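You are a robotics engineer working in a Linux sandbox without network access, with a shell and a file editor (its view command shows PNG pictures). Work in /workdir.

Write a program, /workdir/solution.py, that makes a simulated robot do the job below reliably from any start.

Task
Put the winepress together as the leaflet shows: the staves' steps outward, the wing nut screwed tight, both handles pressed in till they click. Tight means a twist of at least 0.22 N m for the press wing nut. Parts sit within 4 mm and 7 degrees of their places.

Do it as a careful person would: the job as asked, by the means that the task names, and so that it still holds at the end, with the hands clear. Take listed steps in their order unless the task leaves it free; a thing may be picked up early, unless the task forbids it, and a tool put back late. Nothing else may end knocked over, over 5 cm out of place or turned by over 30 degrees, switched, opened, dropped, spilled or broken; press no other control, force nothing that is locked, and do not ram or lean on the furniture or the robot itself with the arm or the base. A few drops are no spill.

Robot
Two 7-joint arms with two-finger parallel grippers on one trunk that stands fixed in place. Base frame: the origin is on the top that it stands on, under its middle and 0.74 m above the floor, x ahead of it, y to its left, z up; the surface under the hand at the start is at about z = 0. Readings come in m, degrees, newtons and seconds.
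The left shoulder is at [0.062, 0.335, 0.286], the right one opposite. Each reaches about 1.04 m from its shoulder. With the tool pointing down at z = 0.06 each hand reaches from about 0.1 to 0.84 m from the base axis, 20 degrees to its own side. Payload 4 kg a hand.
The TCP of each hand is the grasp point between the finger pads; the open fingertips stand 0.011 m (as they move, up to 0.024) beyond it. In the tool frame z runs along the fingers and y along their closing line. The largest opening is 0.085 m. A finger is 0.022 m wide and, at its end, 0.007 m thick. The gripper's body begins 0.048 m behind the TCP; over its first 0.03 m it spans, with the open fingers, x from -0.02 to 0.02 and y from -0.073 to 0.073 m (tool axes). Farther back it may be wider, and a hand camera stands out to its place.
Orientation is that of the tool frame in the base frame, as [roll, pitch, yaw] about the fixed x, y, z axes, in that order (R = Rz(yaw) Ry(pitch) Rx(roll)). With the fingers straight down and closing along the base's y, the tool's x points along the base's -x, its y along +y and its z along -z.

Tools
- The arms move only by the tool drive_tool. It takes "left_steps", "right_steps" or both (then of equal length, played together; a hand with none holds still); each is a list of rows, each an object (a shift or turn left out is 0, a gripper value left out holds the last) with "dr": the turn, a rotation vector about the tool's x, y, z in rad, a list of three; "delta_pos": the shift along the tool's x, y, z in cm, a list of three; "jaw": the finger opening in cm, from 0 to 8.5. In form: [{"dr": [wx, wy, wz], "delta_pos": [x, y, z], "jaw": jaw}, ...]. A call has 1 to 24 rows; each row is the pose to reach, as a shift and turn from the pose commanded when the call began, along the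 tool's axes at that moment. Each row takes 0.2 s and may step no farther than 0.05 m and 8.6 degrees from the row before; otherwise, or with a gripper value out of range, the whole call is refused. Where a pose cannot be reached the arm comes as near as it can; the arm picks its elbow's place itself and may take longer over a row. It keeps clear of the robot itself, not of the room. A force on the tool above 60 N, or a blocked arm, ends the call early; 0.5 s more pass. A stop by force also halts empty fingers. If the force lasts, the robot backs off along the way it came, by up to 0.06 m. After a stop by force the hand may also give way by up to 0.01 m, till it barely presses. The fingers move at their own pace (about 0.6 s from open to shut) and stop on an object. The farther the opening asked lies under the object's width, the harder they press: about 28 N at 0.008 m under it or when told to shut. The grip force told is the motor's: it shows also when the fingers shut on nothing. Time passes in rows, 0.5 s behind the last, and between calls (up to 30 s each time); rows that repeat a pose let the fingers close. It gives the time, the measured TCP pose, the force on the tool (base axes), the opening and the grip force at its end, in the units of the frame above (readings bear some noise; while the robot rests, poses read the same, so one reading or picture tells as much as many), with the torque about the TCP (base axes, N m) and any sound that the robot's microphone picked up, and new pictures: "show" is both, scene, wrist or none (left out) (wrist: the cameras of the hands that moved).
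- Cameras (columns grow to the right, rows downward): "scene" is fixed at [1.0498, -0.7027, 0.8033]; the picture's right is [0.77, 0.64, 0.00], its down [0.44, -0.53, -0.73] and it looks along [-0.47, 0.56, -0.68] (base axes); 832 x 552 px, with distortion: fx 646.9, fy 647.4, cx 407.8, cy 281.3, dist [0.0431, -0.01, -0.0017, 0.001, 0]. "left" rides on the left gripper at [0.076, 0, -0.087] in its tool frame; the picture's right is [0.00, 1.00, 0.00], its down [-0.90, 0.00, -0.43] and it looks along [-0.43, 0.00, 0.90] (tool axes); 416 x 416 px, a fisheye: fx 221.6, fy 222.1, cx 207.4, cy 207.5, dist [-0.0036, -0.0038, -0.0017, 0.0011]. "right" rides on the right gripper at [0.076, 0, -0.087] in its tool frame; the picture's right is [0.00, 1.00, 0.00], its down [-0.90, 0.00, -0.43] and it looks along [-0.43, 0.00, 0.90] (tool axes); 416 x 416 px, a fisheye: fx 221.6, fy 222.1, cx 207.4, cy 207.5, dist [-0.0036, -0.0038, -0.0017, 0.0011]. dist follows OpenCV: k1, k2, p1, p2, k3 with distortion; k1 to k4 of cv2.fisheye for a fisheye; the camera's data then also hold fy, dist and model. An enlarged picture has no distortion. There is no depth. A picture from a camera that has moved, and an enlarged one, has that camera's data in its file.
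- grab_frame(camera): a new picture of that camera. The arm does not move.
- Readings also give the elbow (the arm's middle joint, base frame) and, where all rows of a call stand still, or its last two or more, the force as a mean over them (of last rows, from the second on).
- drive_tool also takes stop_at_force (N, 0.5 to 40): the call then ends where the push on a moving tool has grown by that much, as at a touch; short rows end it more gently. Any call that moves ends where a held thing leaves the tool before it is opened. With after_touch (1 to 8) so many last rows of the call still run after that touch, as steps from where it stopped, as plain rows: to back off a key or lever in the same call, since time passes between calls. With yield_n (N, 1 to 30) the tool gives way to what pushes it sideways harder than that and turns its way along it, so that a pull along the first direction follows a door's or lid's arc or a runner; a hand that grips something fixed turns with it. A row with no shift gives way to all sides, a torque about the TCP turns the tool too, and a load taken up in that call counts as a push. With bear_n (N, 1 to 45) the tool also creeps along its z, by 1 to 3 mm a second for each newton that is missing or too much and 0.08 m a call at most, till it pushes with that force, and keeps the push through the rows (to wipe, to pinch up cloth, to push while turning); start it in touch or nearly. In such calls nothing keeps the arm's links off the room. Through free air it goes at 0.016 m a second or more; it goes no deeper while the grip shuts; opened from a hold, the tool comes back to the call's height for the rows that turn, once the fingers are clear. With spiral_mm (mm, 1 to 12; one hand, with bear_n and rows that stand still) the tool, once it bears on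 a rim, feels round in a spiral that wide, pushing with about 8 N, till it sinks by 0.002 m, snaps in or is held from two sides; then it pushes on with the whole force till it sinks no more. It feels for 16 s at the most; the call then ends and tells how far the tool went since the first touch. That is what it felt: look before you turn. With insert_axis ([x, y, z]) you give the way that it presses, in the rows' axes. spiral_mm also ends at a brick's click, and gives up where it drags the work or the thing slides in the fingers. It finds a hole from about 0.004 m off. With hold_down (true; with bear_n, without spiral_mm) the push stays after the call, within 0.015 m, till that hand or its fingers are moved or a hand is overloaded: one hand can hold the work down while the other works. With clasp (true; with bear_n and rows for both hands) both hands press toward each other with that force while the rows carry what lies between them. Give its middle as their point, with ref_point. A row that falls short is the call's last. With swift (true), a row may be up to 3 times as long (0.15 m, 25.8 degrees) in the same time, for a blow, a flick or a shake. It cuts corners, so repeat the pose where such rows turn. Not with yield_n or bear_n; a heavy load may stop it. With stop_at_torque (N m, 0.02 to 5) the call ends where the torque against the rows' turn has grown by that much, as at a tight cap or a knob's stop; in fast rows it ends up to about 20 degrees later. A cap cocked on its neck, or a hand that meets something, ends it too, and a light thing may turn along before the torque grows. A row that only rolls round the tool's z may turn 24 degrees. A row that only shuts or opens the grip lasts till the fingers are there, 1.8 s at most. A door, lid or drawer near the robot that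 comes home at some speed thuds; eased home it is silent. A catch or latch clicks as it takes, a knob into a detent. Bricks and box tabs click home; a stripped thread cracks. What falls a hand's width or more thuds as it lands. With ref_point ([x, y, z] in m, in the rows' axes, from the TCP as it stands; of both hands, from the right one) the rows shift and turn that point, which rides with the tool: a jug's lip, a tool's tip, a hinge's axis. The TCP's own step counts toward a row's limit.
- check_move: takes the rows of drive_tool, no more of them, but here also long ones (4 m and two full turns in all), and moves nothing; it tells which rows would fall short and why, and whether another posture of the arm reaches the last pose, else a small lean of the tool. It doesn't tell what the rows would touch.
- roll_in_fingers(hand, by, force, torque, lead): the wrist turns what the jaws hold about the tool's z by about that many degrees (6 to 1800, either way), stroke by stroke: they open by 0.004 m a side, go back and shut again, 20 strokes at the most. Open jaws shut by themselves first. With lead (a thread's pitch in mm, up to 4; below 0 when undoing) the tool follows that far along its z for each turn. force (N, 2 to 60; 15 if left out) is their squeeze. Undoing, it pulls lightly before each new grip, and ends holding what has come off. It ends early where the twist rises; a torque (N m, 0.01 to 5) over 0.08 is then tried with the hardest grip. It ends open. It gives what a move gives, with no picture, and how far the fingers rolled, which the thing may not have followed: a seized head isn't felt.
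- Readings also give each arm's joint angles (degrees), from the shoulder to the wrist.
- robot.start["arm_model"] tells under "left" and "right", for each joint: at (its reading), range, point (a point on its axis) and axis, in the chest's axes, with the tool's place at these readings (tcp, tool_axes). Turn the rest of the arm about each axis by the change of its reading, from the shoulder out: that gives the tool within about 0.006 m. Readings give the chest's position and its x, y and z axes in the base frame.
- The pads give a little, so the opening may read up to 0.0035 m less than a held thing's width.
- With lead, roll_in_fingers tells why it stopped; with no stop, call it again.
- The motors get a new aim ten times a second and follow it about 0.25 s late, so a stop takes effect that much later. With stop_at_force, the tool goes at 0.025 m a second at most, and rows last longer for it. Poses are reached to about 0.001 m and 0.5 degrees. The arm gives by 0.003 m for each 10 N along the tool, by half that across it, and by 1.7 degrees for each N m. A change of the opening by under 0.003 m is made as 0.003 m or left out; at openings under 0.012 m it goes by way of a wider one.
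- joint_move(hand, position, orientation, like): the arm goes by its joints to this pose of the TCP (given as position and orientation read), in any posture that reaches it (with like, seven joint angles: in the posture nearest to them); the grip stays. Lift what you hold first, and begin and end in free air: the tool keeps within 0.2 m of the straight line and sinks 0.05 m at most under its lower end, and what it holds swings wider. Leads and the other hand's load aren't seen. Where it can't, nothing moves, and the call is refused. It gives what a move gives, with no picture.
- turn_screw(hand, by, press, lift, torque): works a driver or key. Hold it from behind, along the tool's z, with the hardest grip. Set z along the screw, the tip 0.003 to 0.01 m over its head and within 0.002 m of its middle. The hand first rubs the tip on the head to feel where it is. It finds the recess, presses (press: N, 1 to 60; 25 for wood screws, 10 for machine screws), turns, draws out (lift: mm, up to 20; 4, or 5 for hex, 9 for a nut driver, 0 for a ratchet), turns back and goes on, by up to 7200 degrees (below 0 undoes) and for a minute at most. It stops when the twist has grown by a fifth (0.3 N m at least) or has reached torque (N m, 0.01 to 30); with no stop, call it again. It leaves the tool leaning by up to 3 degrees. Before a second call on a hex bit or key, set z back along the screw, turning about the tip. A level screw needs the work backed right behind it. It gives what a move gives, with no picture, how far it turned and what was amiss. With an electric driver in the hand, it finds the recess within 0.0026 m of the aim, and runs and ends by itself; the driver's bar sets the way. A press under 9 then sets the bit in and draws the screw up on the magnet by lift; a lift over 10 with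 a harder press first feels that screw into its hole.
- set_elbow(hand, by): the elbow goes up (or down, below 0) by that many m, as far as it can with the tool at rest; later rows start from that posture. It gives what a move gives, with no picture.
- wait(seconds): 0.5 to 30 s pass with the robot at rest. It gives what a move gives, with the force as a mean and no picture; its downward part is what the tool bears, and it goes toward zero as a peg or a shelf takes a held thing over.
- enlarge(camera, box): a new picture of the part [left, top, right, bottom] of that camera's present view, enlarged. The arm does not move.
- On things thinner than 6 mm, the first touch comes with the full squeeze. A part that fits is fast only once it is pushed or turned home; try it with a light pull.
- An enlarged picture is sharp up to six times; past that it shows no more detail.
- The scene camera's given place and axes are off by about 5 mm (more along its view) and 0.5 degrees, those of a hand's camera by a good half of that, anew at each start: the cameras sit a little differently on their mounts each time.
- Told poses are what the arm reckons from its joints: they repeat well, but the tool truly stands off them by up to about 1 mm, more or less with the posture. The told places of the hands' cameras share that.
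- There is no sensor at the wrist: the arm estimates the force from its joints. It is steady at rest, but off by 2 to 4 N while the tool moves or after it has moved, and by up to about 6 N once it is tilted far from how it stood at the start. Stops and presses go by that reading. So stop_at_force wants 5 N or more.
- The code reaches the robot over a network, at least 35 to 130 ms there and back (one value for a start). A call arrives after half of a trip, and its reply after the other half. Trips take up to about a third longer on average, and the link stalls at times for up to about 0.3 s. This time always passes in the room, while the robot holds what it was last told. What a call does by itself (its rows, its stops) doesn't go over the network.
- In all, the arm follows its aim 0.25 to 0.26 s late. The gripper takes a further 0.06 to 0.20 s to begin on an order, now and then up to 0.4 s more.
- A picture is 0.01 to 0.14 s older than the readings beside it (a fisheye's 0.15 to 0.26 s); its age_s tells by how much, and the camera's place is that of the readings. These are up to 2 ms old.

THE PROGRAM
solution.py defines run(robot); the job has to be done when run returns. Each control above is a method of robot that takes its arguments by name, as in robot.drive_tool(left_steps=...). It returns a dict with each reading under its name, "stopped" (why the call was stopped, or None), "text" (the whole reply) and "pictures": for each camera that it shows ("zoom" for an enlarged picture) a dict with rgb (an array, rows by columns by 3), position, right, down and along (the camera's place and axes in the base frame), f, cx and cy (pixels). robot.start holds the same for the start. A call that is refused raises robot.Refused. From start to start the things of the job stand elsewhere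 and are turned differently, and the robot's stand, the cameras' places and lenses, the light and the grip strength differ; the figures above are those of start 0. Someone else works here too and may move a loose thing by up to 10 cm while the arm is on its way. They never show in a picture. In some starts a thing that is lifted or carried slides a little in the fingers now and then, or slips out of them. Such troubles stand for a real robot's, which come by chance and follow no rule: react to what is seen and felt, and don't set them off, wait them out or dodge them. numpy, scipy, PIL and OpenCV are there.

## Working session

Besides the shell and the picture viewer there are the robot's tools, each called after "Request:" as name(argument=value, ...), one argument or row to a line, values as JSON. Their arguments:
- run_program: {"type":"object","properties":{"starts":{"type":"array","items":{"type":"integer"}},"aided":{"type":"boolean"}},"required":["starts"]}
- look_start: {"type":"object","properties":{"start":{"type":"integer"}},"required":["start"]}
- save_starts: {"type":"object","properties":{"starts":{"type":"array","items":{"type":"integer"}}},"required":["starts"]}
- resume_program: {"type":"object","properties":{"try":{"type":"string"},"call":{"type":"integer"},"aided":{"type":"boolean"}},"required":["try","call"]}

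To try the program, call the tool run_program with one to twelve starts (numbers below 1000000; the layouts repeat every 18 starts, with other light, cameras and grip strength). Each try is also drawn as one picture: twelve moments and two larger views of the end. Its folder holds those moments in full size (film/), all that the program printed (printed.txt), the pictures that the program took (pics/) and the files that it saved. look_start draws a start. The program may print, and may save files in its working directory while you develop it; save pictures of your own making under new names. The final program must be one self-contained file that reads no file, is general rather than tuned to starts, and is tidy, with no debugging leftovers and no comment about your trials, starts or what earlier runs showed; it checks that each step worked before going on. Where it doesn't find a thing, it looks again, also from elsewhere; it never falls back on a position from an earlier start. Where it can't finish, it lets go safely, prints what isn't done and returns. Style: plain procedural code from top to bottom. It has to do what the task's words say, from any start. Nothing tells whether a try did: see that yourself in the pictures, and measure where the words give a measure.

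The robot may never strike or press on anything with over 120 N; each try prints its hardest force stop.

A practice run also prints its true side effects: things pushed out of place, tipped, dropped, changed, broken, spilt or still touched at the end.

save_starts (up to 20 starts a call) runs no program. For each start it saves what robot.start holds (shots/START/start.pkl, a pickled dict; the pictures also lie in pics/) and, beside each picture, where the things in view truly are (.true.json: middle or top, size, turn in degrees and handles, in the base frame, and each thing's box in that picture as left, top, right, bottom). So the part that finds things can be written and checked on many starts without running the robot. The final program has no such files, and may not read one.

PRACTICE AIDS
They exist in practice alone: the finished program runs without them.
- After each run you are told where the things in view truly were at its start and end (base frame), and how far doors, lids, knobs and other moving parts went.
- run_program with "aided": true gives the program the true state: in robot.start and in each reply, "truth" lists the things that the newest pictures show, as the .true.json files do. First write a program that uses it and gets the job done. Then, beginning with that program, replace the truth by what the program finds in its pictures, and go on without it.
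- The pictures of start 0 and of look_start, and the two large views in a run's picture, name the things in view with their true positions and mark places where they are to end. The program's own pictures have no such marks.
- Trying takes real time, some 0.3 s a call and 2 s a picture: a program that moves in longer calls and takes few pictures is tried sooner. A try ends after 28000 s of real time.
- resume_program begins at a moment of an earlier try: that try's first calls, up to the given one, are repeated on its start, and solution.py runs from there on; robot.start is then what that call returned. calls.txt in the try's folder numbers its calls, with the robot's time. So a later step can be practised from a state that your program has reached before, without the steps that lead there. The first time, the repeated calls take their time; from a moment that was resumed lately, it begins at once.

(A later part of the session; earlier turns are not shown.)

```bash
cd /workdir; ls dev; wc -l dev/*.py; ls runs | tail -20
```

```text
a_geom.py
an.py
b_shapes.py
ba.py
base.py
big.pkl
build.py
c_parts.py
cal0.pkl
cal1.pkl
cals.pkl
d_fit.py
e_arm.py
ed.py
f_find.py
g_plan.py
h_task.py
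lib.py
m1.py
m2.py
m3.py
meas.py
mk
mont.py
rect.py
s1.pkl
s2.pkl
s3.pkl
s4.pkl
s5.pkl
s6.pkl
s7.pkl
slides
sm
world0.pkl
world1.pkl
world10.pkl
world11.pkl
world13.pkl
world14.pkl
world16.pkl
world17.pkl
world2.pkl
world3.pkl
world4.pkl
world5.pkl
world6.pkl
world7.pkl
world8.pkl
world9.pkl
x1.py
x10.py
x11.py
x12.py
x2.py
x3.py
x4.py
x5.py
x6.py
x7.py
x8.py
x9.py
x_dev.py
y_log.py
z_drop.py
z_drop_old.py
    90 dev/a_geom.py
    11 dev/an.py
   138 dev/b_shapes.py
    38 dev/ba.py
    40 dev/base.py
     5 dev/build.py
   154 dev/c_parts.py
   208 dev/d_fit.py
   261 dev/e_arm.py
    10 dev/ed.py
   588 dev/f_find.py
   319 dev/g_plan.py
   515 dev/h_task.py
    36 dev/lib.py
    22 dev/m1.py
    20 dev/m2.py
    37 dev/m3.py
   112 dev/meas.py
    13 dev/mont.py
    19 dev/rect.py
    16 dev/x1.py
    42 dev/x10.py
    15 dev/x11.py
    34 dev/x12.py
    24 dev/x2.py
    22 dev/x3.py
    26 dev/x4.py
    22 dev/x5.py
    21 dev/x6.py
    17 dev/x7.py
    24 dev/x8.py
    22 dev/x9.py
    32 dev/x_dev.py
    94 dev/y_log.py
    78 dev/z_drop.py
    41 dev/z_drop_old.py
  3166 total
031_start25
031_start26
031_start27
031_start28
031_start31
031_start35
031_start50
031_start51
032_start0
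032_start1
032_start10
032_start11
032_start2
032_start3
032_start4
032_start5
032_start6
032_start7
032_start8
032_start9
```

```bash
cd /workdir; cat dev/f_find.py
```

```text
# ---------------------------------------------------------------- searching the table

WAYS = 8
TILE = 0.2
LAYER = 16 * MM
TILES = [np.array([x, y, 0]) for x in (0.3, 0.5, 0.7) for y in (-0.7, -0.5, -0.3, -0.1, 0.1, 0.3, 0.5)]
FLAT = np.array([5 * MM, 5 * MM, 1e-5, 1e-4, 1e-4, 0.2])
LOOSE = np.array([4 * MM, 4 * MM, 3 * MM, 0.1, 0.1, 0.2])
KIT = dict(stave=10, wide=1, narrow=1, plate=1, block=2, collar=1, nut=1, handle=2)
# The black hoop shows fewer of its edges than the other parts do.
EDGE_SHARE = dict(wide=0.9)

# The ways a part can rest: its pitch, its roll about its own z, and the range and step of its yaw, in degrees.
USUAL = dict(stave=[(0, 0, 360, 15)], wide=[(0, 0, 180, 5)], narrow=[(0, 0, 180, 5)], plate=[(0, 0, 1, 1)],
             block=[(0, 0, 90, 10)], collar=[(0, 0, 1, 1)], nut=[(0, 0, 180, 6), (15, 0, 360, 8)],
             handle=[(0, 0, 1, 1), (84, 0, 360, 10)])
FALLEN = dict(stave=[(95, 0, 360, 5), (90, 90, 360, 5), (90, 180, 360, 5), (90, 270, 360, 5)],
              block=[(90, 0, 180, 10)], collar=[(90, 0, 180, 10)], handle=[(65, 0, 360, 10), (103, 0, 360, 10)])
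PROPPED = {kind: [(pitch, roll, 360, step) for pitch in range(7, most, 7) for roll in rolls]
           for kind, most, rolls, step in (
               ('stave', 160, (0, 90, 180, 270), 6), ('wide', 50, (0,), 12), ('narrow', 50, (0,), 12),
               ('plate', 50, (0,), 15), ('block', 90, (0, 45), 12), ('collar', 90, (0,), 20),
               ('nut', 45, (0, 45, 90, 135), 8), ('handle', 150, (0,), 10))}
# Turns about a part's own x and z, in degrees, after which it looks much the same.
TWINS = dict(stave=[(flip, roll) for flip in (0, 180) for roll in (0, 90, 180, 270)], handle=[(0, 0), (180, 0)])
# What a part may lie on: the table, a mat, the rack's holders, the stand's rim and its sockets; or the press.
FLOORS = (0, MAT_TOP, MAT_TOP + 10 * MM, 48.4 * MM, SOCKET_TOP)
PRESS_FLOORS = tuple(np.arange(56, 180, 8) * MM)


def edge_maps(view, scale):
    """For each of a few directions, how much more edge a pixel has than its surroundings."""
    image = cv2.GaussianBlur(view['image'], (0, 0), max(0.4, 0.5 * MM * scale))
    light = image.mean(-1, keepdims=True) + 40
    gx, gy = (cv2.Sobel(image, cv2.CV_32F, k, 1 - k) / 8 / light for k in (1, 0))
    xx, yy, xy = (gx * gx).sum(-1), (gy * gy).sum(-1), (gx * gy).sum(-1)
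    strength = np.sqrt(np.hypot(xx - yy, 2 * xy))
    strength = strength ** 2 / (strength ** 2 + 0.025 ** 2)
    way = 0.5 * np.arctan2(2 * xy, xx - yy) + np.pi / 2
    maps = []
    for k in range(WAYS):
        response = strength * np.cos(way - k * np.pi / WAYS) ** 8
        maps.append(cv2.GaussianBlur(response, (0, 0), max(0.6, 1.0 * MM * scale))
                    - cv2.GaussianBlur(response, (0, 0), max(3, 7 * MM * scale)))
    return np.array(maps, np.float32)


def edge_ways(view, points, tangents):
    """Which of the edge maps belongs to each edge sample."""
    along = project(view, points + MM * tangents) - project(view, points)
    return np.round(np.arctan2(along[:, 1], along[:, 0]) * WAYS / np.pi).astype(int) % WAYS


def lay_out(view, middle, grid, margin, solids=()):
    """Prepares a view for matching round middle: its edge maps, laid on level planes where no solids hide them."""
    scale = view['f'][0] / distance(camera_pose(view)[:3, 3], middle)
    pad = int(margin / grid)
    count = int(TILE / grid) + 1
    steps = (np.arange(count + 2 * pad) - pad - (count - 1) / 2) * grid
    plane = middle + np.stack(np.broadcast_arrays(steps[:, None], steps[None], 0.0), -1)
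    return dict(view=view, maps=edge_maps(view, scale), plane=plane, pad=pad, count=count, grid=grid,
                middle=middle, solids=solids, layers={})


def layer(sheet, height):
    key = round(height / MM)
    if key not in sheet['layers']:
        view, plane = sheet['view'], sheet['plane'] + Z * height
        eye, coarse = camera_pose(view)[:3, 3], plane[::2, ::2]
        ahead = coarse + unit(eye - coarse) * LAYER
        covered = hidden(ahead.reshape(-1, 3), eye, sheet['solids'], -MM).reshape(coarse.shape[:2])
        uv = project(view, plane)
        inside = in_picture(view, uv) & ~covered.repeat(2, 0).repeat(2, 1)[:len(plane), :len(plane)]
        u, v = np.moveaxis(np.round(uv).astype(int) * inside[..., None], -1, 0)
        sheet['layers'][key] = sheet['maps'][:, v, u] * inside
    return sheet['layers'][key]


def match_over_tile(sheet, model, pose, floors):
    """How well a model, turned and raised as pose says, matches at each place of the tile."""
    view, count = sheet['view'], sheet['count']
    pose, eye = shifted(pose, sheet['middle']), camera_pose(view)[:3, 3]
    own_eye = carry(inverse(pose), eye)
    edges = outline(model, own_eye)
    edges = edges[np.random.RandomState(0).permutation(len(edges))[:220]]
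    edges = edges[~hidden(edges[:, :3], own_eye, model['solids'])][:110]
    points, tangents = carry(pose, edges[:, :3]), edges[:, 3:] @ pose[:3, :3].T
    ways = edge_ways(view, points, tangents)
    weights = np.linalg.norm(np.cross(unit(points - eye), tangents), axis=1).astype(np.float32)
    heights = np.round(points[:, 2] / LAYER) * LAYER
    points = eye + (points - eye) * ((heights - eye[2]) / (points[:, 2] - eye[2]))[:, None]
    cells = np.round((points - sheet['middle'])[:, :2] / sheet['grid']).astype(int) + sheet['pad']
    total = np.zeros((len(floors), count, count), np.float32)
    for (i, j), height, way, weight in zip(cells, heights, ways, weights):
        if weight > 0.4 and 0 <= min(i, j) and max(i, j) <= 2 * sheet['pad']:
            for score, floor in zip(total, floors):
                score += layer(sheet, height + floor)[way, i:i + count, j:j + count]
    return total / max(np.sum(weights > 0.4), 12)


def match_poses(sheets, model, poses, floors):
    return np.array([np.mean([match_over_tile(s, model, pose, floors) for s in sheets], 0) for pose in poses])


def guesses(sheets, model, poses, floors, most):
    """The best few places of a model in a tile, as pairs of score and pose."""
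    scores, sheet = match_poses(sheets, model, poses, floors), sheets[0]
    places = sheet['plane'][sheet['pad']:-sheet['pad'], sheet['pad']:-sheet['pad']]
    for k in np.flatnonzero(np.greater(floors, 0.04)):
        scores[:, k] *= np.linalg.norm(places - the_stand()['pose'][:3, 3], axis=-1) < 0.1
    scores = scores.reshape(-1, *scores.shape[2:])
    best = scores.max(0)
    peaks = np.argwhere(best >= cv2.dilate(best, np.ones((9, 9))))
    found = []
    for i, j in sorted(peaks, key=lambda p: -best[p[0], p[1]])[:most]:
        which, floor = divmod(scores[:, i, j].argmax(), len(floors))
        found.append((best[i, j], shifted(poses[which], places[i, j] + Z * floors[floor])))
    return found


def spins(stop, step, start=0):
    """Turns about z, in degrees, as poses."""
    return [upright((0, 0, 0), yaw * DEG) for yaw in np.arange(start, stop, step)]


def resting(kind, pitch, roll):
    """The pose of a part that lies on a level top over the origin, pitched and rolled by so many degrees."""
    pose, model = frame(rotation=turn(Y * pitch * DEG) @ turn(Z * roll * DEG)), MODEL[kind]
    return shifted(pose, -np.r_[carry(pose, model['middle'])[:2], carry(pose, model['points'])[:, 2].min()])


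def new_body(kind, pose, freedom=None):
    return dict(make_body(MODEL[kind], pose, freedom), kind=kind)


def known(*kinds):
    return [body for body in WORLD if body['kind'] in kinds]


def fitted(kind):
    """The poses, in the stand's frame, of the parts of this kind that are in place."""
    return [pose for name, pose in FITTED if name == kind]


def the_stand():
    return known('stand')[0]


def forget(body):
    WORLD[:] = [b for b in WORLD if b is not body]


def all_but(*bodies):
    return [b for b in WORLD if not any(b is body for body in bodies)]


def points_of(body):
    return carry(body['pose'], body['model']['points'])


def middle_of(body):
    return carry(body['pose'], body['model']['middle'])


def inner_points(body):
    return carry(body['pose'], np.vstack([solid['middle'] + share * solid['reach'][:, None] * solid['normals']
                                          for solid in body['model']['solids'] for share in (0.3, 0.7)]))


def raised_solids(body):
    """A body's solids in the base frame; of a mat, only what stands on it."""
    return placed(body['model']['solids'][body['kind'] in ('mat', 'rack'):], body['pose'])


def overlapping(body):
    """Whether a body stands where a known thing already is; the spindle may run through it."""
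    for rival in WORLD:
        apart = distance(middle_of(body), middle_of(rival))
        if apart < body['model']['radius'] + rival['model']['radius']:
            points, solids = points_of(rival), raised_solids(rival)
            if rival['kind'] == 'stand':
                points, solids = points[np.hypot(*rival['model']['points'][:, :2].T) > 9 * MM], solids[1:]
            depth = min(gap(points, raised_solids(body), 0.0),
                        gap(np.vstack([points_of(body), inner_points(body)]), solids, 0.0))
            if depth < -4 * MM or (apart < 12 * MM and rival['kind'] in KIT):
                return True
    return False


def afloat(body):
    """Whether a body touches nothing that could bear it."""
    solids = [solid for bearer in all_but(body, *known('leaflet', 'tub')) for solid in raised_solids(bearer)]
    points = np.vstack([points_of(body), inner_points(body)])
    return headroom(points, 0.0) > 12 * MM and gap(points, solids) > 8 * MM


def slant_of(body):
    """How far a part leans from the nearest of its usual ways to rest."""
    return min(abs(tilt_of(body['pose']) - rest[0] * DEG) for rest in USUAL[body['kind']])


def askew(body):
    """Whether a part lies in none of its usual ways, or on top of something."""
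    return slant_of(body) > 8 * DEG or headroom(points_of(body), -2 * MM) > 6 * MM


def merit(views, body):
    """How sure it is that a body is there: its support, less where little of it can be seen."""
    share, count = support(views, body, known('stand', 'leaflet', 'tub', *KIT))
    whole = len(views) * (len(body['model']['edges']) + 2 * len(body['model']['turned']))
    return share / EDGE_SHARE.get(body['kind'], 1) * min(1, count / (0.35 * whole))


def colours(views, body):
    """The colours that each view shows at a body's inner points; not a number where something is in the way."""
    points, found = inner_points(body), []
    solids = [solid for rival in all_but(body) for solid in raised_solids(rival)]
    for view in views:
        uv = project(view, points)
        seen = in_picture(view, uv) & ~hidden(points, camera_pose(view)[:3, 3], view['solids'] + solids)
        found.append(np.where(seen[:, None], sample(view['image'], uv[None])[0] + 10, np.nan))
    return np.reshape(found, (-1, 3))


def tint(views, body):
    """The shares of red, green and blue that the views show on a body."""
    found = np.vstack([colours(views, body), np.ones(3)])
    return np.nanmedian(found / found.sum(1, keepdims=True), 0)


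def novelty(views, body):
    """How much a body's place looks different from what the same cameras showed before anything was touched."""
    views = [v for v in views if np.allclose(v['told'][:3, 3], UNTOUCHED[v['camera']]['told'][:3, 3], atol=0.01)]
    change = np.abs(np.log(colours(views, body) / colours([UNTOUCHED[view['camera']] for view in views], body)))
    return np.nanmedian(np.r_[change.max(1), 1.0])


def plausible(views, body):
    """Whether a body rests freely, has the colour that such a part had in the hand and, if it fell, is new there."""
    kind = body['kind']
    if overlapping(body) or afloat(body) or headroom(points_of(body), -2 * MM) < -12 * MM:
        return False
    if kind in TINT and distance(tint(views, body), TINT[kind]) > 0.11:
        return False
    return kind not in LOST or slant_of(body) < 20 * DEG or novelty(views, body) > 0.1


def match_stand(stand, views):
    """Sets the stand where the views show it; gives the place that each view by itself would choose."""
    sheets = [lay_out(view, stand['pose'][:3, 3], 1.5 * MM, 0.2) for view in views]
    poses = spins(36, 3)
    peaks = [match_poses([sheet], stand['model'], poses, [0]).max((1, 2, 3)) for sheet in sheets]
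    pose = poses[np.sum(peaks, 0).argmax()]
    places = [guesses([sheet], stand['model'], [pose], [0], 1)[0][1][:3, 3] for sheet in sheets]
    stand['pose'] = shifted(pose, np.median(places, 0))
    return places


def face_spout(stand, views):
    """Turns the stand by whole sockets till its spout is where the views show it."""
    spout = frame((0, -92 * MM, 38 * MM), turn(X * 90 * DEG))
    turns = [dict(stand, pose=stand['pose'] @ spin) for spin in spins(360, 36)]
    stand['pose'] = max(turns, key=lambda s: support(views, new_body('spout', s['pose'] @ spout), [s])[0]
                        + 3 * support(views, s)[0])['pose']


def find_furnishings(views):
    """The mats, the leaflet and the tub, from each camera's whole picture."""
    found = {kind: [] for kind in ('mat', 'rack', 'leaflet', 'tub')}
    for middle in TILES:
        sheets = [lay_out(views[camera], middle, 4 * MM, 0.36) for camera in (hand_for(middle), 'scene')]
        for kind in found:
            found[kind] += guesses(sheets, MODEL[kind], spins(13, 2, -12), [0], 2)
    for kind, places in found.items():
        before = known(kind)
        WORLD[:] = all_but(*before)
        bodies = [new_body(kind, pose, FLAT) for _, pose in sorted(places, key=lambda p: -p[0])[:5]]
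        for body in bodies:
            fit(list(views.values()), [body], [8 * MM, 5 * MM, 3 * MM], WORLD)
        others = known('stand', *found)
        bodies = [b for b in bodies if all(distance(middle_of(b), middle_of(m)) > 0.15 for m in others)]
        bodies = before + [b for b in bodies if b['support'] > 0.4]
        if bodies:
            WORLD.append(max(bodies, key=lambda b: support(list(views.values()), b, WORLD)[0]))


def candidates(views, middle, kinds, rests):
    """Parts of these kinds that may lie round middle, in any of the rests, fitted to the views."""
    floors = PRESS_FLOORS if middle[2] > 0.08 else FLOORS if FALLEN in rests else FLOORS[:2]
    solids = raised_solids(the_stand())
    sheets = [lay_out(view, middle * (1, 1, 0), 2 * MM, 0.11, solids + view['solids']) for view in views]
    found = []
    for kind in kinds:
        bodies = []
        for pitch, roll, period, step in [rest for table in rests for rest in table.get(kind, [])]:
            poses = [spin @ resting(kind, pitch, roll) for spin in spins(period, step)]
            bodies += [dict(new_body(kind, pose, LOOSE), views=views, score=score)
                       for score, pose in guesses(sheets, MODEL[kind], poses, floors, 4 + kinds[kind]) if score > 0.07]
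        bodies = [body for body in sorted(bodies, key=lambda b: -b['score']) if plausible(views, body)]
        for body in bodies[:30]:
            fit(views, [body], FINE, WORLD)
            if body['support'] > 0.45 and plausible(views, body):
                find_lugs(views, body)
                found.append(body)
    return found


def missing():
    counts = {kind: count - len(known(kind)) - len(fitted(kind)) for kind, count in KIT.items()}
    return {kind: count for kind, count in counts.items() if count > 0}


def doubts(body):
    """How often a close look has failed to show such a part at this place."""
    return sum(kind == body['kind'] and distance(place, middle_of(body)) < 0.02 for kind, place in MISTAKEN)


def admit(found, least):
    """Adds the most convincing candidates to the known things, as far as such parts are missing."""
    for body in found:
        body['merit'] = merit(body['views'], body) + body['score'] - 0.3 * max(0, doubts(body) - 1)
    for body in sorted(found, key=lambda b: -b['merit']):
        if body['merit'] > least and body['kind'] in missing() and not overlapping(body):
            WORLD.append(body)


def spot_stand(stand, views):
    """Sets the stand roughly where whole pictures show it."""
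    found = []
    for middle in TILES:
        if abs(middle[1]) < 0.35:
            sheets = [lay_out(view, middle, 4 * MM, 0.24) for view in views]
            found += guesses(sheets, stand['model'], spins(36, 12), [0], 1)
    stand['pose'] = max(found, key=lambda guess: guess[0])[1]


def calibrate():
    """Finds the stand, and from views all round it, how the cameras sit on their mounts."""
    stand = new_body('stand', frame(), FLAT)
    for _ in range(3):
        reset_mounts()
        spot_stand(stand, [look(camera) for camera in CAMERAS])
        views = [look(camera, extent(stand), 20 * MM) for camera in CAMERAS]
        middle = stand['pose'][:3, 3] + 0.07 * Z
        for hand in HANDS:
            for yaw, tilt in ((-80, 0), (0, -15), (0, 15), (80, 0)):
                yaw = bearing(hand, pointing(middle, 0)) + yaw * DEG
                go(hand, eased(hand, aiming(hand, middle, yaw, tilt * DEG, 0.3)))
                views.append(look(hand, extent(stand)))
            go(hand, home(hand))
        for view, place in zip(views, match_stand(stand, views)):
            view['nudge'][:3] = (stand['pose'][:3, 3] - place).clip(-0.02, 0.02) @ view['told'][:3, :3]
        fit(views, [stand], [3 * MM, 3 * MM, 2 * MM, 1.2 * MM, 1.2 * MM], cameras=CAMERAS, nudged=True)
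        if min(support([view], stand)[0] for view in views) > 0.5:
            face_spout(stand, views)
            WORLD.append(stand)
            return
    raise Trouble('the stand was not found')


def find_press():
    """With the hands at home, finds the stand and what is built on it again; gives the views."""
    stand = the_stand()
    for attempt in range(3):
        trial = dict(stand, freedom=FLAT)
        if attempt:
            spot_stand(trial, [look(camera) for camera in CAMERAS])
        views = [look(camera, extent(trial), 20 * MM) for camera in CAMERAS]
        if attempt:
            match_stand(trial, views)
        fit(views, [trial], [3 * MM, 2 * MM, 1.2 * MM], all_but(stand), nudged=True)
        if attempt:
            face_spout(trial, views)
        if trial['support'] > 0.55:
            move_press(trial['pose'])
            return views
    raise Trouble('the stand is not to be seen')


def move_press(pose):
    """Notes a new pose of the stand; a part that rides on it goes along."""
    stand = the_stand()
    for body in WORLD:
        if 'seat' in body:
            body['pose'] = pose @ inverse(stand['pose']) @ body['pose']
    stand['pose'] = pose


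def tile_views(middle):
    corners = [middle + (i * half, j * half, z) for half, z in ((0.14, 0), (0.1, 0.11))
               for i in (1, -1) for j in (1, -1)]
    return [look(camera, corners, 0) for camera in (hand_for(middle), 'scene')]


def mat_tiles():
    return [carry(mat['pose'], (x, y, 0)) for mat in known('mat', 'rack') for x in (-0.115, 0.085) for y in (-0.1, 0.1)]


def survey():
    """Finds the furnishings and the loose parts; a holder of the rack counts as full till it is known to be empty."""
    WORLD[:] = [body for body in WORLD if body['kind'] not in KIT or body['pose'][2, 3] > 0.03]
    views = {camera: look(camera) for camera in CAMERAS}
    if not UNTOUCHED:
        UNTOUCHED.update(views)
    find_furnishings(views)
    for rack in known('rack'):
        WORLD.extend(dict(new_body('stave', rack['pose'] @ frame((x * MM, y * MM, MAT_TOP))), holder=(x, y))
                     for x, y in HOLDERS if (x, y) not in EMPTIED)
    found = []
    for middle in mat_tiles():
        found += candidates(tile_views(middle), middle, missing(), [USUAL])
    admit(found, 0.7)


def best_candidates(views, middle, kind, rests):
    """The two most convincing candidates of a kind that lie apart in a tile, each fitted closely."""
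    best = []
    for body in sorted(candidates(views, middle, {kind: 1}, rests), key=lambda b: -merit(views, b) - b['score']):
        if len(best) < 2 and all(distance(middle_of(body), middle_of(rival)) > 0.02 for rival in best):
            best.append(body)
    return [twin for twin in (best_twin(views, body) for body in best) if plausible(views, twin)]


def search_tiles(kind, tiles, side, rests):
    """Looks for a part from home or, given a side in degrees, from above each tile; tells whether one was found."""
    found, count = [], len(known(kind))
    for middle in tiles:
        if side is None:
            withdraw()
        else:
            hand = hand_for(middle)
            yaw = bearing(hand, pointing(middle, 0)) + side * DEG
            travel(hand, eased(hand, aiming(hand, middle, yaw, -20 * DEG * (side == 0), 0.42)))
        found += best_candidates(tile_views(middle), middle, kind, rests)
        admit(found, 1.0)
        if len(known(kind)) > count:
            return True
    admit(found, 0.8)
    return len(known(kind)) > count


def search(kind):
    """Looks for a missing part where it was lost, or on the mats; unless another like it is at hand, also all over."""
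    press = the_stand()['pose'][:3, 3]
    place = LOST.get(kind, press) * (1, 1, 0)
    around = [place] + [place + (x, y, 0) for x in (-0.1, 0.1) for y in (-0.1, 0.1)]
    if distance(place, press) < 0.15:
        around.insert(1, press + 0.11 * Z)
    near = around if kind in LOST else mat_tiles()
    table = sorted(TILES, key=lambda middle: distance(middle, place))
    flat, any_way = [USUAL, FALLEN], [USUAL, FALLEN, PROPPED]
    if search_tiles(kind, near, None, flat) or search_tiles(kind, near, None, any_way) or known(kind):
        return
    for tiles, side, rests in ((table, None, flat), (near, 0, any_way), (table, 0, flat),
                               (near, 70, any_way), (near, -70, any_way), (table, None, any_way)):
        if search_tiles(kind, tiles, side, rests):
            return
    raise Lost(f'the {NAME[kind]} was not found')


def headroom(points, margin):
    """How far the lowest of the points is above the table, or above a mat that is widened by margin."""
    floor = np.zeros(len(points))
    for mat in known('mat', 'rack'):
        size = mat['model']['solids'][0]['reach'][:2] + margin
        floor[(np.abs(carry(inverse(mat['pose']), points)[:, :2]) < size).all(1)] = MAT_TOP
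    return (points[:, 2] - floor).min()


def evidence(body):
    """How many edges speak for a fit, less those against it; so steps that show outweigh a stave's smooth side."""
    return body['shown'] * (2 * body['support'] - 1)


def refit(views, body, poses, freedom, reaches=(5 * MM, 3 * MM, 2 * MM, 1.2 * MM)):
    """A copy of the body at the best fit to the views that comes of any of these first guesses."""
    trials = [dict(body, pose=pose, freedom=freedom) for pose in poses]
    for trial in trials:
        fit(views, [trial], reaches, all_but(body))
    return max(trials, key=evidence)


def lattice(a, b):
    """Shifts that cover the parallelogram from -a - b to a + b closely."""
    s, t = (np.linspace(-1, 1, 1 + 2 * round(np.linalg.norm(side) / (1.25 * MM))) for side in (a, b))
    return (s[:, None, None] * a + t[:, None] * b).reshape(-1, 3)


def turned_about(point, vector, pose):
    return shifted(frame(rotation=turn(vector)) @ shifted(pose, -point), point)


def likeliest(views, body, poses, shifts):
    """Of the poses, each moved by each of the shifts, the three distinct ones that meet the views' edges best."""
    scores = np.zeros((len(poses), len(shifts)))
    for view in views:
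        maps = edge_maps(view, view['f'][0] / distance(camera_pose(view)[:3, 3], middle_of(body)))
        for row, pose in zip(scores, poses):
            edges = seen_edges(view, dict(body, pose=pose), all_but(body))
            points = carry(pose, edges[:, :3])
            uv = project(view, points + shifts[:, None])
            inside = in_picture(view, uv)
            u, v = np.moveaxis(np.round(uv).astype(int) * inside[..., None], -1, 0)
            ways = edge_ways(view, points, edges[:, 3:] @ pose[:3, :3].T)
            row += (maps[ways, v, u] * inside).sum(1) / (len(edges) + 20)
    found, points = [], body['model']['points']
    for k in np.argsort(-scores, axis=None)[:300]:
        pose = shifted(poses[k // len(shifts)], shifts[k % len(shifts)])
        if len(found) < 3 and all(np.abs(carry(pose, points) - carry(p, points)).max() > 3 * MM for p in found):
            found.append(pose)
    return found


def find_lugs(views, body):
    """Turns a hoop about its own axis till its lugs are where the views show them."""
    if body['kind'] in ('wide', 'narrow'):
        poses = likeliest(views, body, [body['pose'] @ spin for spin in spins(180, 2)], np.zeros((1, 3)))
        body.update(refit(views, body, poses, body['freedom'], FINE))


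def grounded(view, body, poses):
    """One view tells little of a part's distance, so it is fitted resting on what is under it; gives the best fit."""
    variants = [(pose, LOOSE * (1, 1, 0.05, 1, 1, 1), 0.0) for pose in poses if body['kind'] != 'stave']
    variants += [(upright(pose[:3, 3], yaw_of(pose)), FLAT, 0.06) for pose in poses if tilt_of(pose) < 12 * DEG]
    trials = []
    for pose, freedom, bonus in variants:
        ray = carry(pose, body['model']['middle']) - camera_pose(view)[:3, 3]
        over = headroom(carry(pose, body['model']['points']), -2 * MM)
        if abs(over) < 10 * MM:
            pose = shifted(pose, -over * ray / ray[2])
        trial = refit([view], body, [pose], freedom, FINE)
        find_lugs([view], trial)
        trials.append((merit([view], trial) + bonus - 0.15 * (abs(over) >= 10 * MM), trial))
    return max(trials, key=lambda rated: rated[0])[1]


def sight(hand, body):
    """Mends the pose of a part that rests in a usual way from one close look; tells whether that shows it."""
    view, fits = look(hand, extent(body), 20 * MM), []
    forget(body)
    shifts = lattice(10 * MM * X, 10 * MM * Y)
    for flip in (0, 180) if body['kind'] in TWINS else (0,):
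        poses = [turned_about(middle_of(body), Z * (flip + yaw) * DEG, body['pose'])
                 for yaw in (0, -12, -8, -4, 4, 8, 12)]
        trial = grounded(view, body, poses[:1] + likeliest([view], body, poses, shifts))
        fits.append((merit([view], trial) - 0.02 * bool(flip), trial['pose']))
    best, pose = max(fits, key=lambda rated: rated[0])
    if best > 0.78:
        body['pose'] = pose
    WORLD.append(body)
    return best > 0.78


def best_twin(views, body):
    """The best fit to the views near a body's pose, or near one that looks much the same."""
    x, y, z = body['pose'][:3, :3].T
    shifts = np.vstack([lattice(20 * MM * z, 5 * MM * x) + k * 2.5 * MM * y for k in range(-2, 3)])
    middle, poses = middle_of(body), []
    for flip, roll in TWINS.get(body['kind'], [(0, 0)]):
        twin = turned_about(middle, x * flip * DEG, turned_about(middle, z * roll * DEG, body['pose']))
        leaned = [turned_about(middle, (a * x + b * y) * DEG, twin) for a in range(-8, 9, 4) for b in range(-8, 9, 4)]
        poses += likeliest(views, body, leaned, shifts)[:1]
    best = refit(views, body, [body['pose']] + poses, LOOSE * (1, 1, 1, 2, 2, 1))
    find_lugs(views, best)
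    return best


def study(body):
    """Mends the pose of a part that lies askew or has been moved, from close looks from several sides."""
    hand, views = hand_for(middle_of(body)), []
    for pose in vantages(hand, body):
        travel(hand, pose, 0.04)
        views.append(look(hand, extent(body), 30 * MM))
    forget(body)
    best = best_twin(views, body)
    if merit(views, best) < 0.83:
        rivals = best_candidates(views, middle_of(body), body['kind'], [USUAL, FALLEN, PROPPED])
        best = max([best] + rivals, key=lambda trial: (merit(views, trial) > 0.78, evidence(trial)))
    if merit(views, best) < (0.66 if doubts(body) else 0.78):
        if body.get('merit', 1) > 0.9:
            LOST[body['kind']] = middle_of(body)
        MISTAKEN.append((body['kind'], middle_of(body)))
        EMPTIED.add(body.get('holder'))
        raise Trouble(f'the {NAME[body["kind"]]} is not where it was seen')
    body['pose'] = best['pose']
    WORLD.append(body)
```

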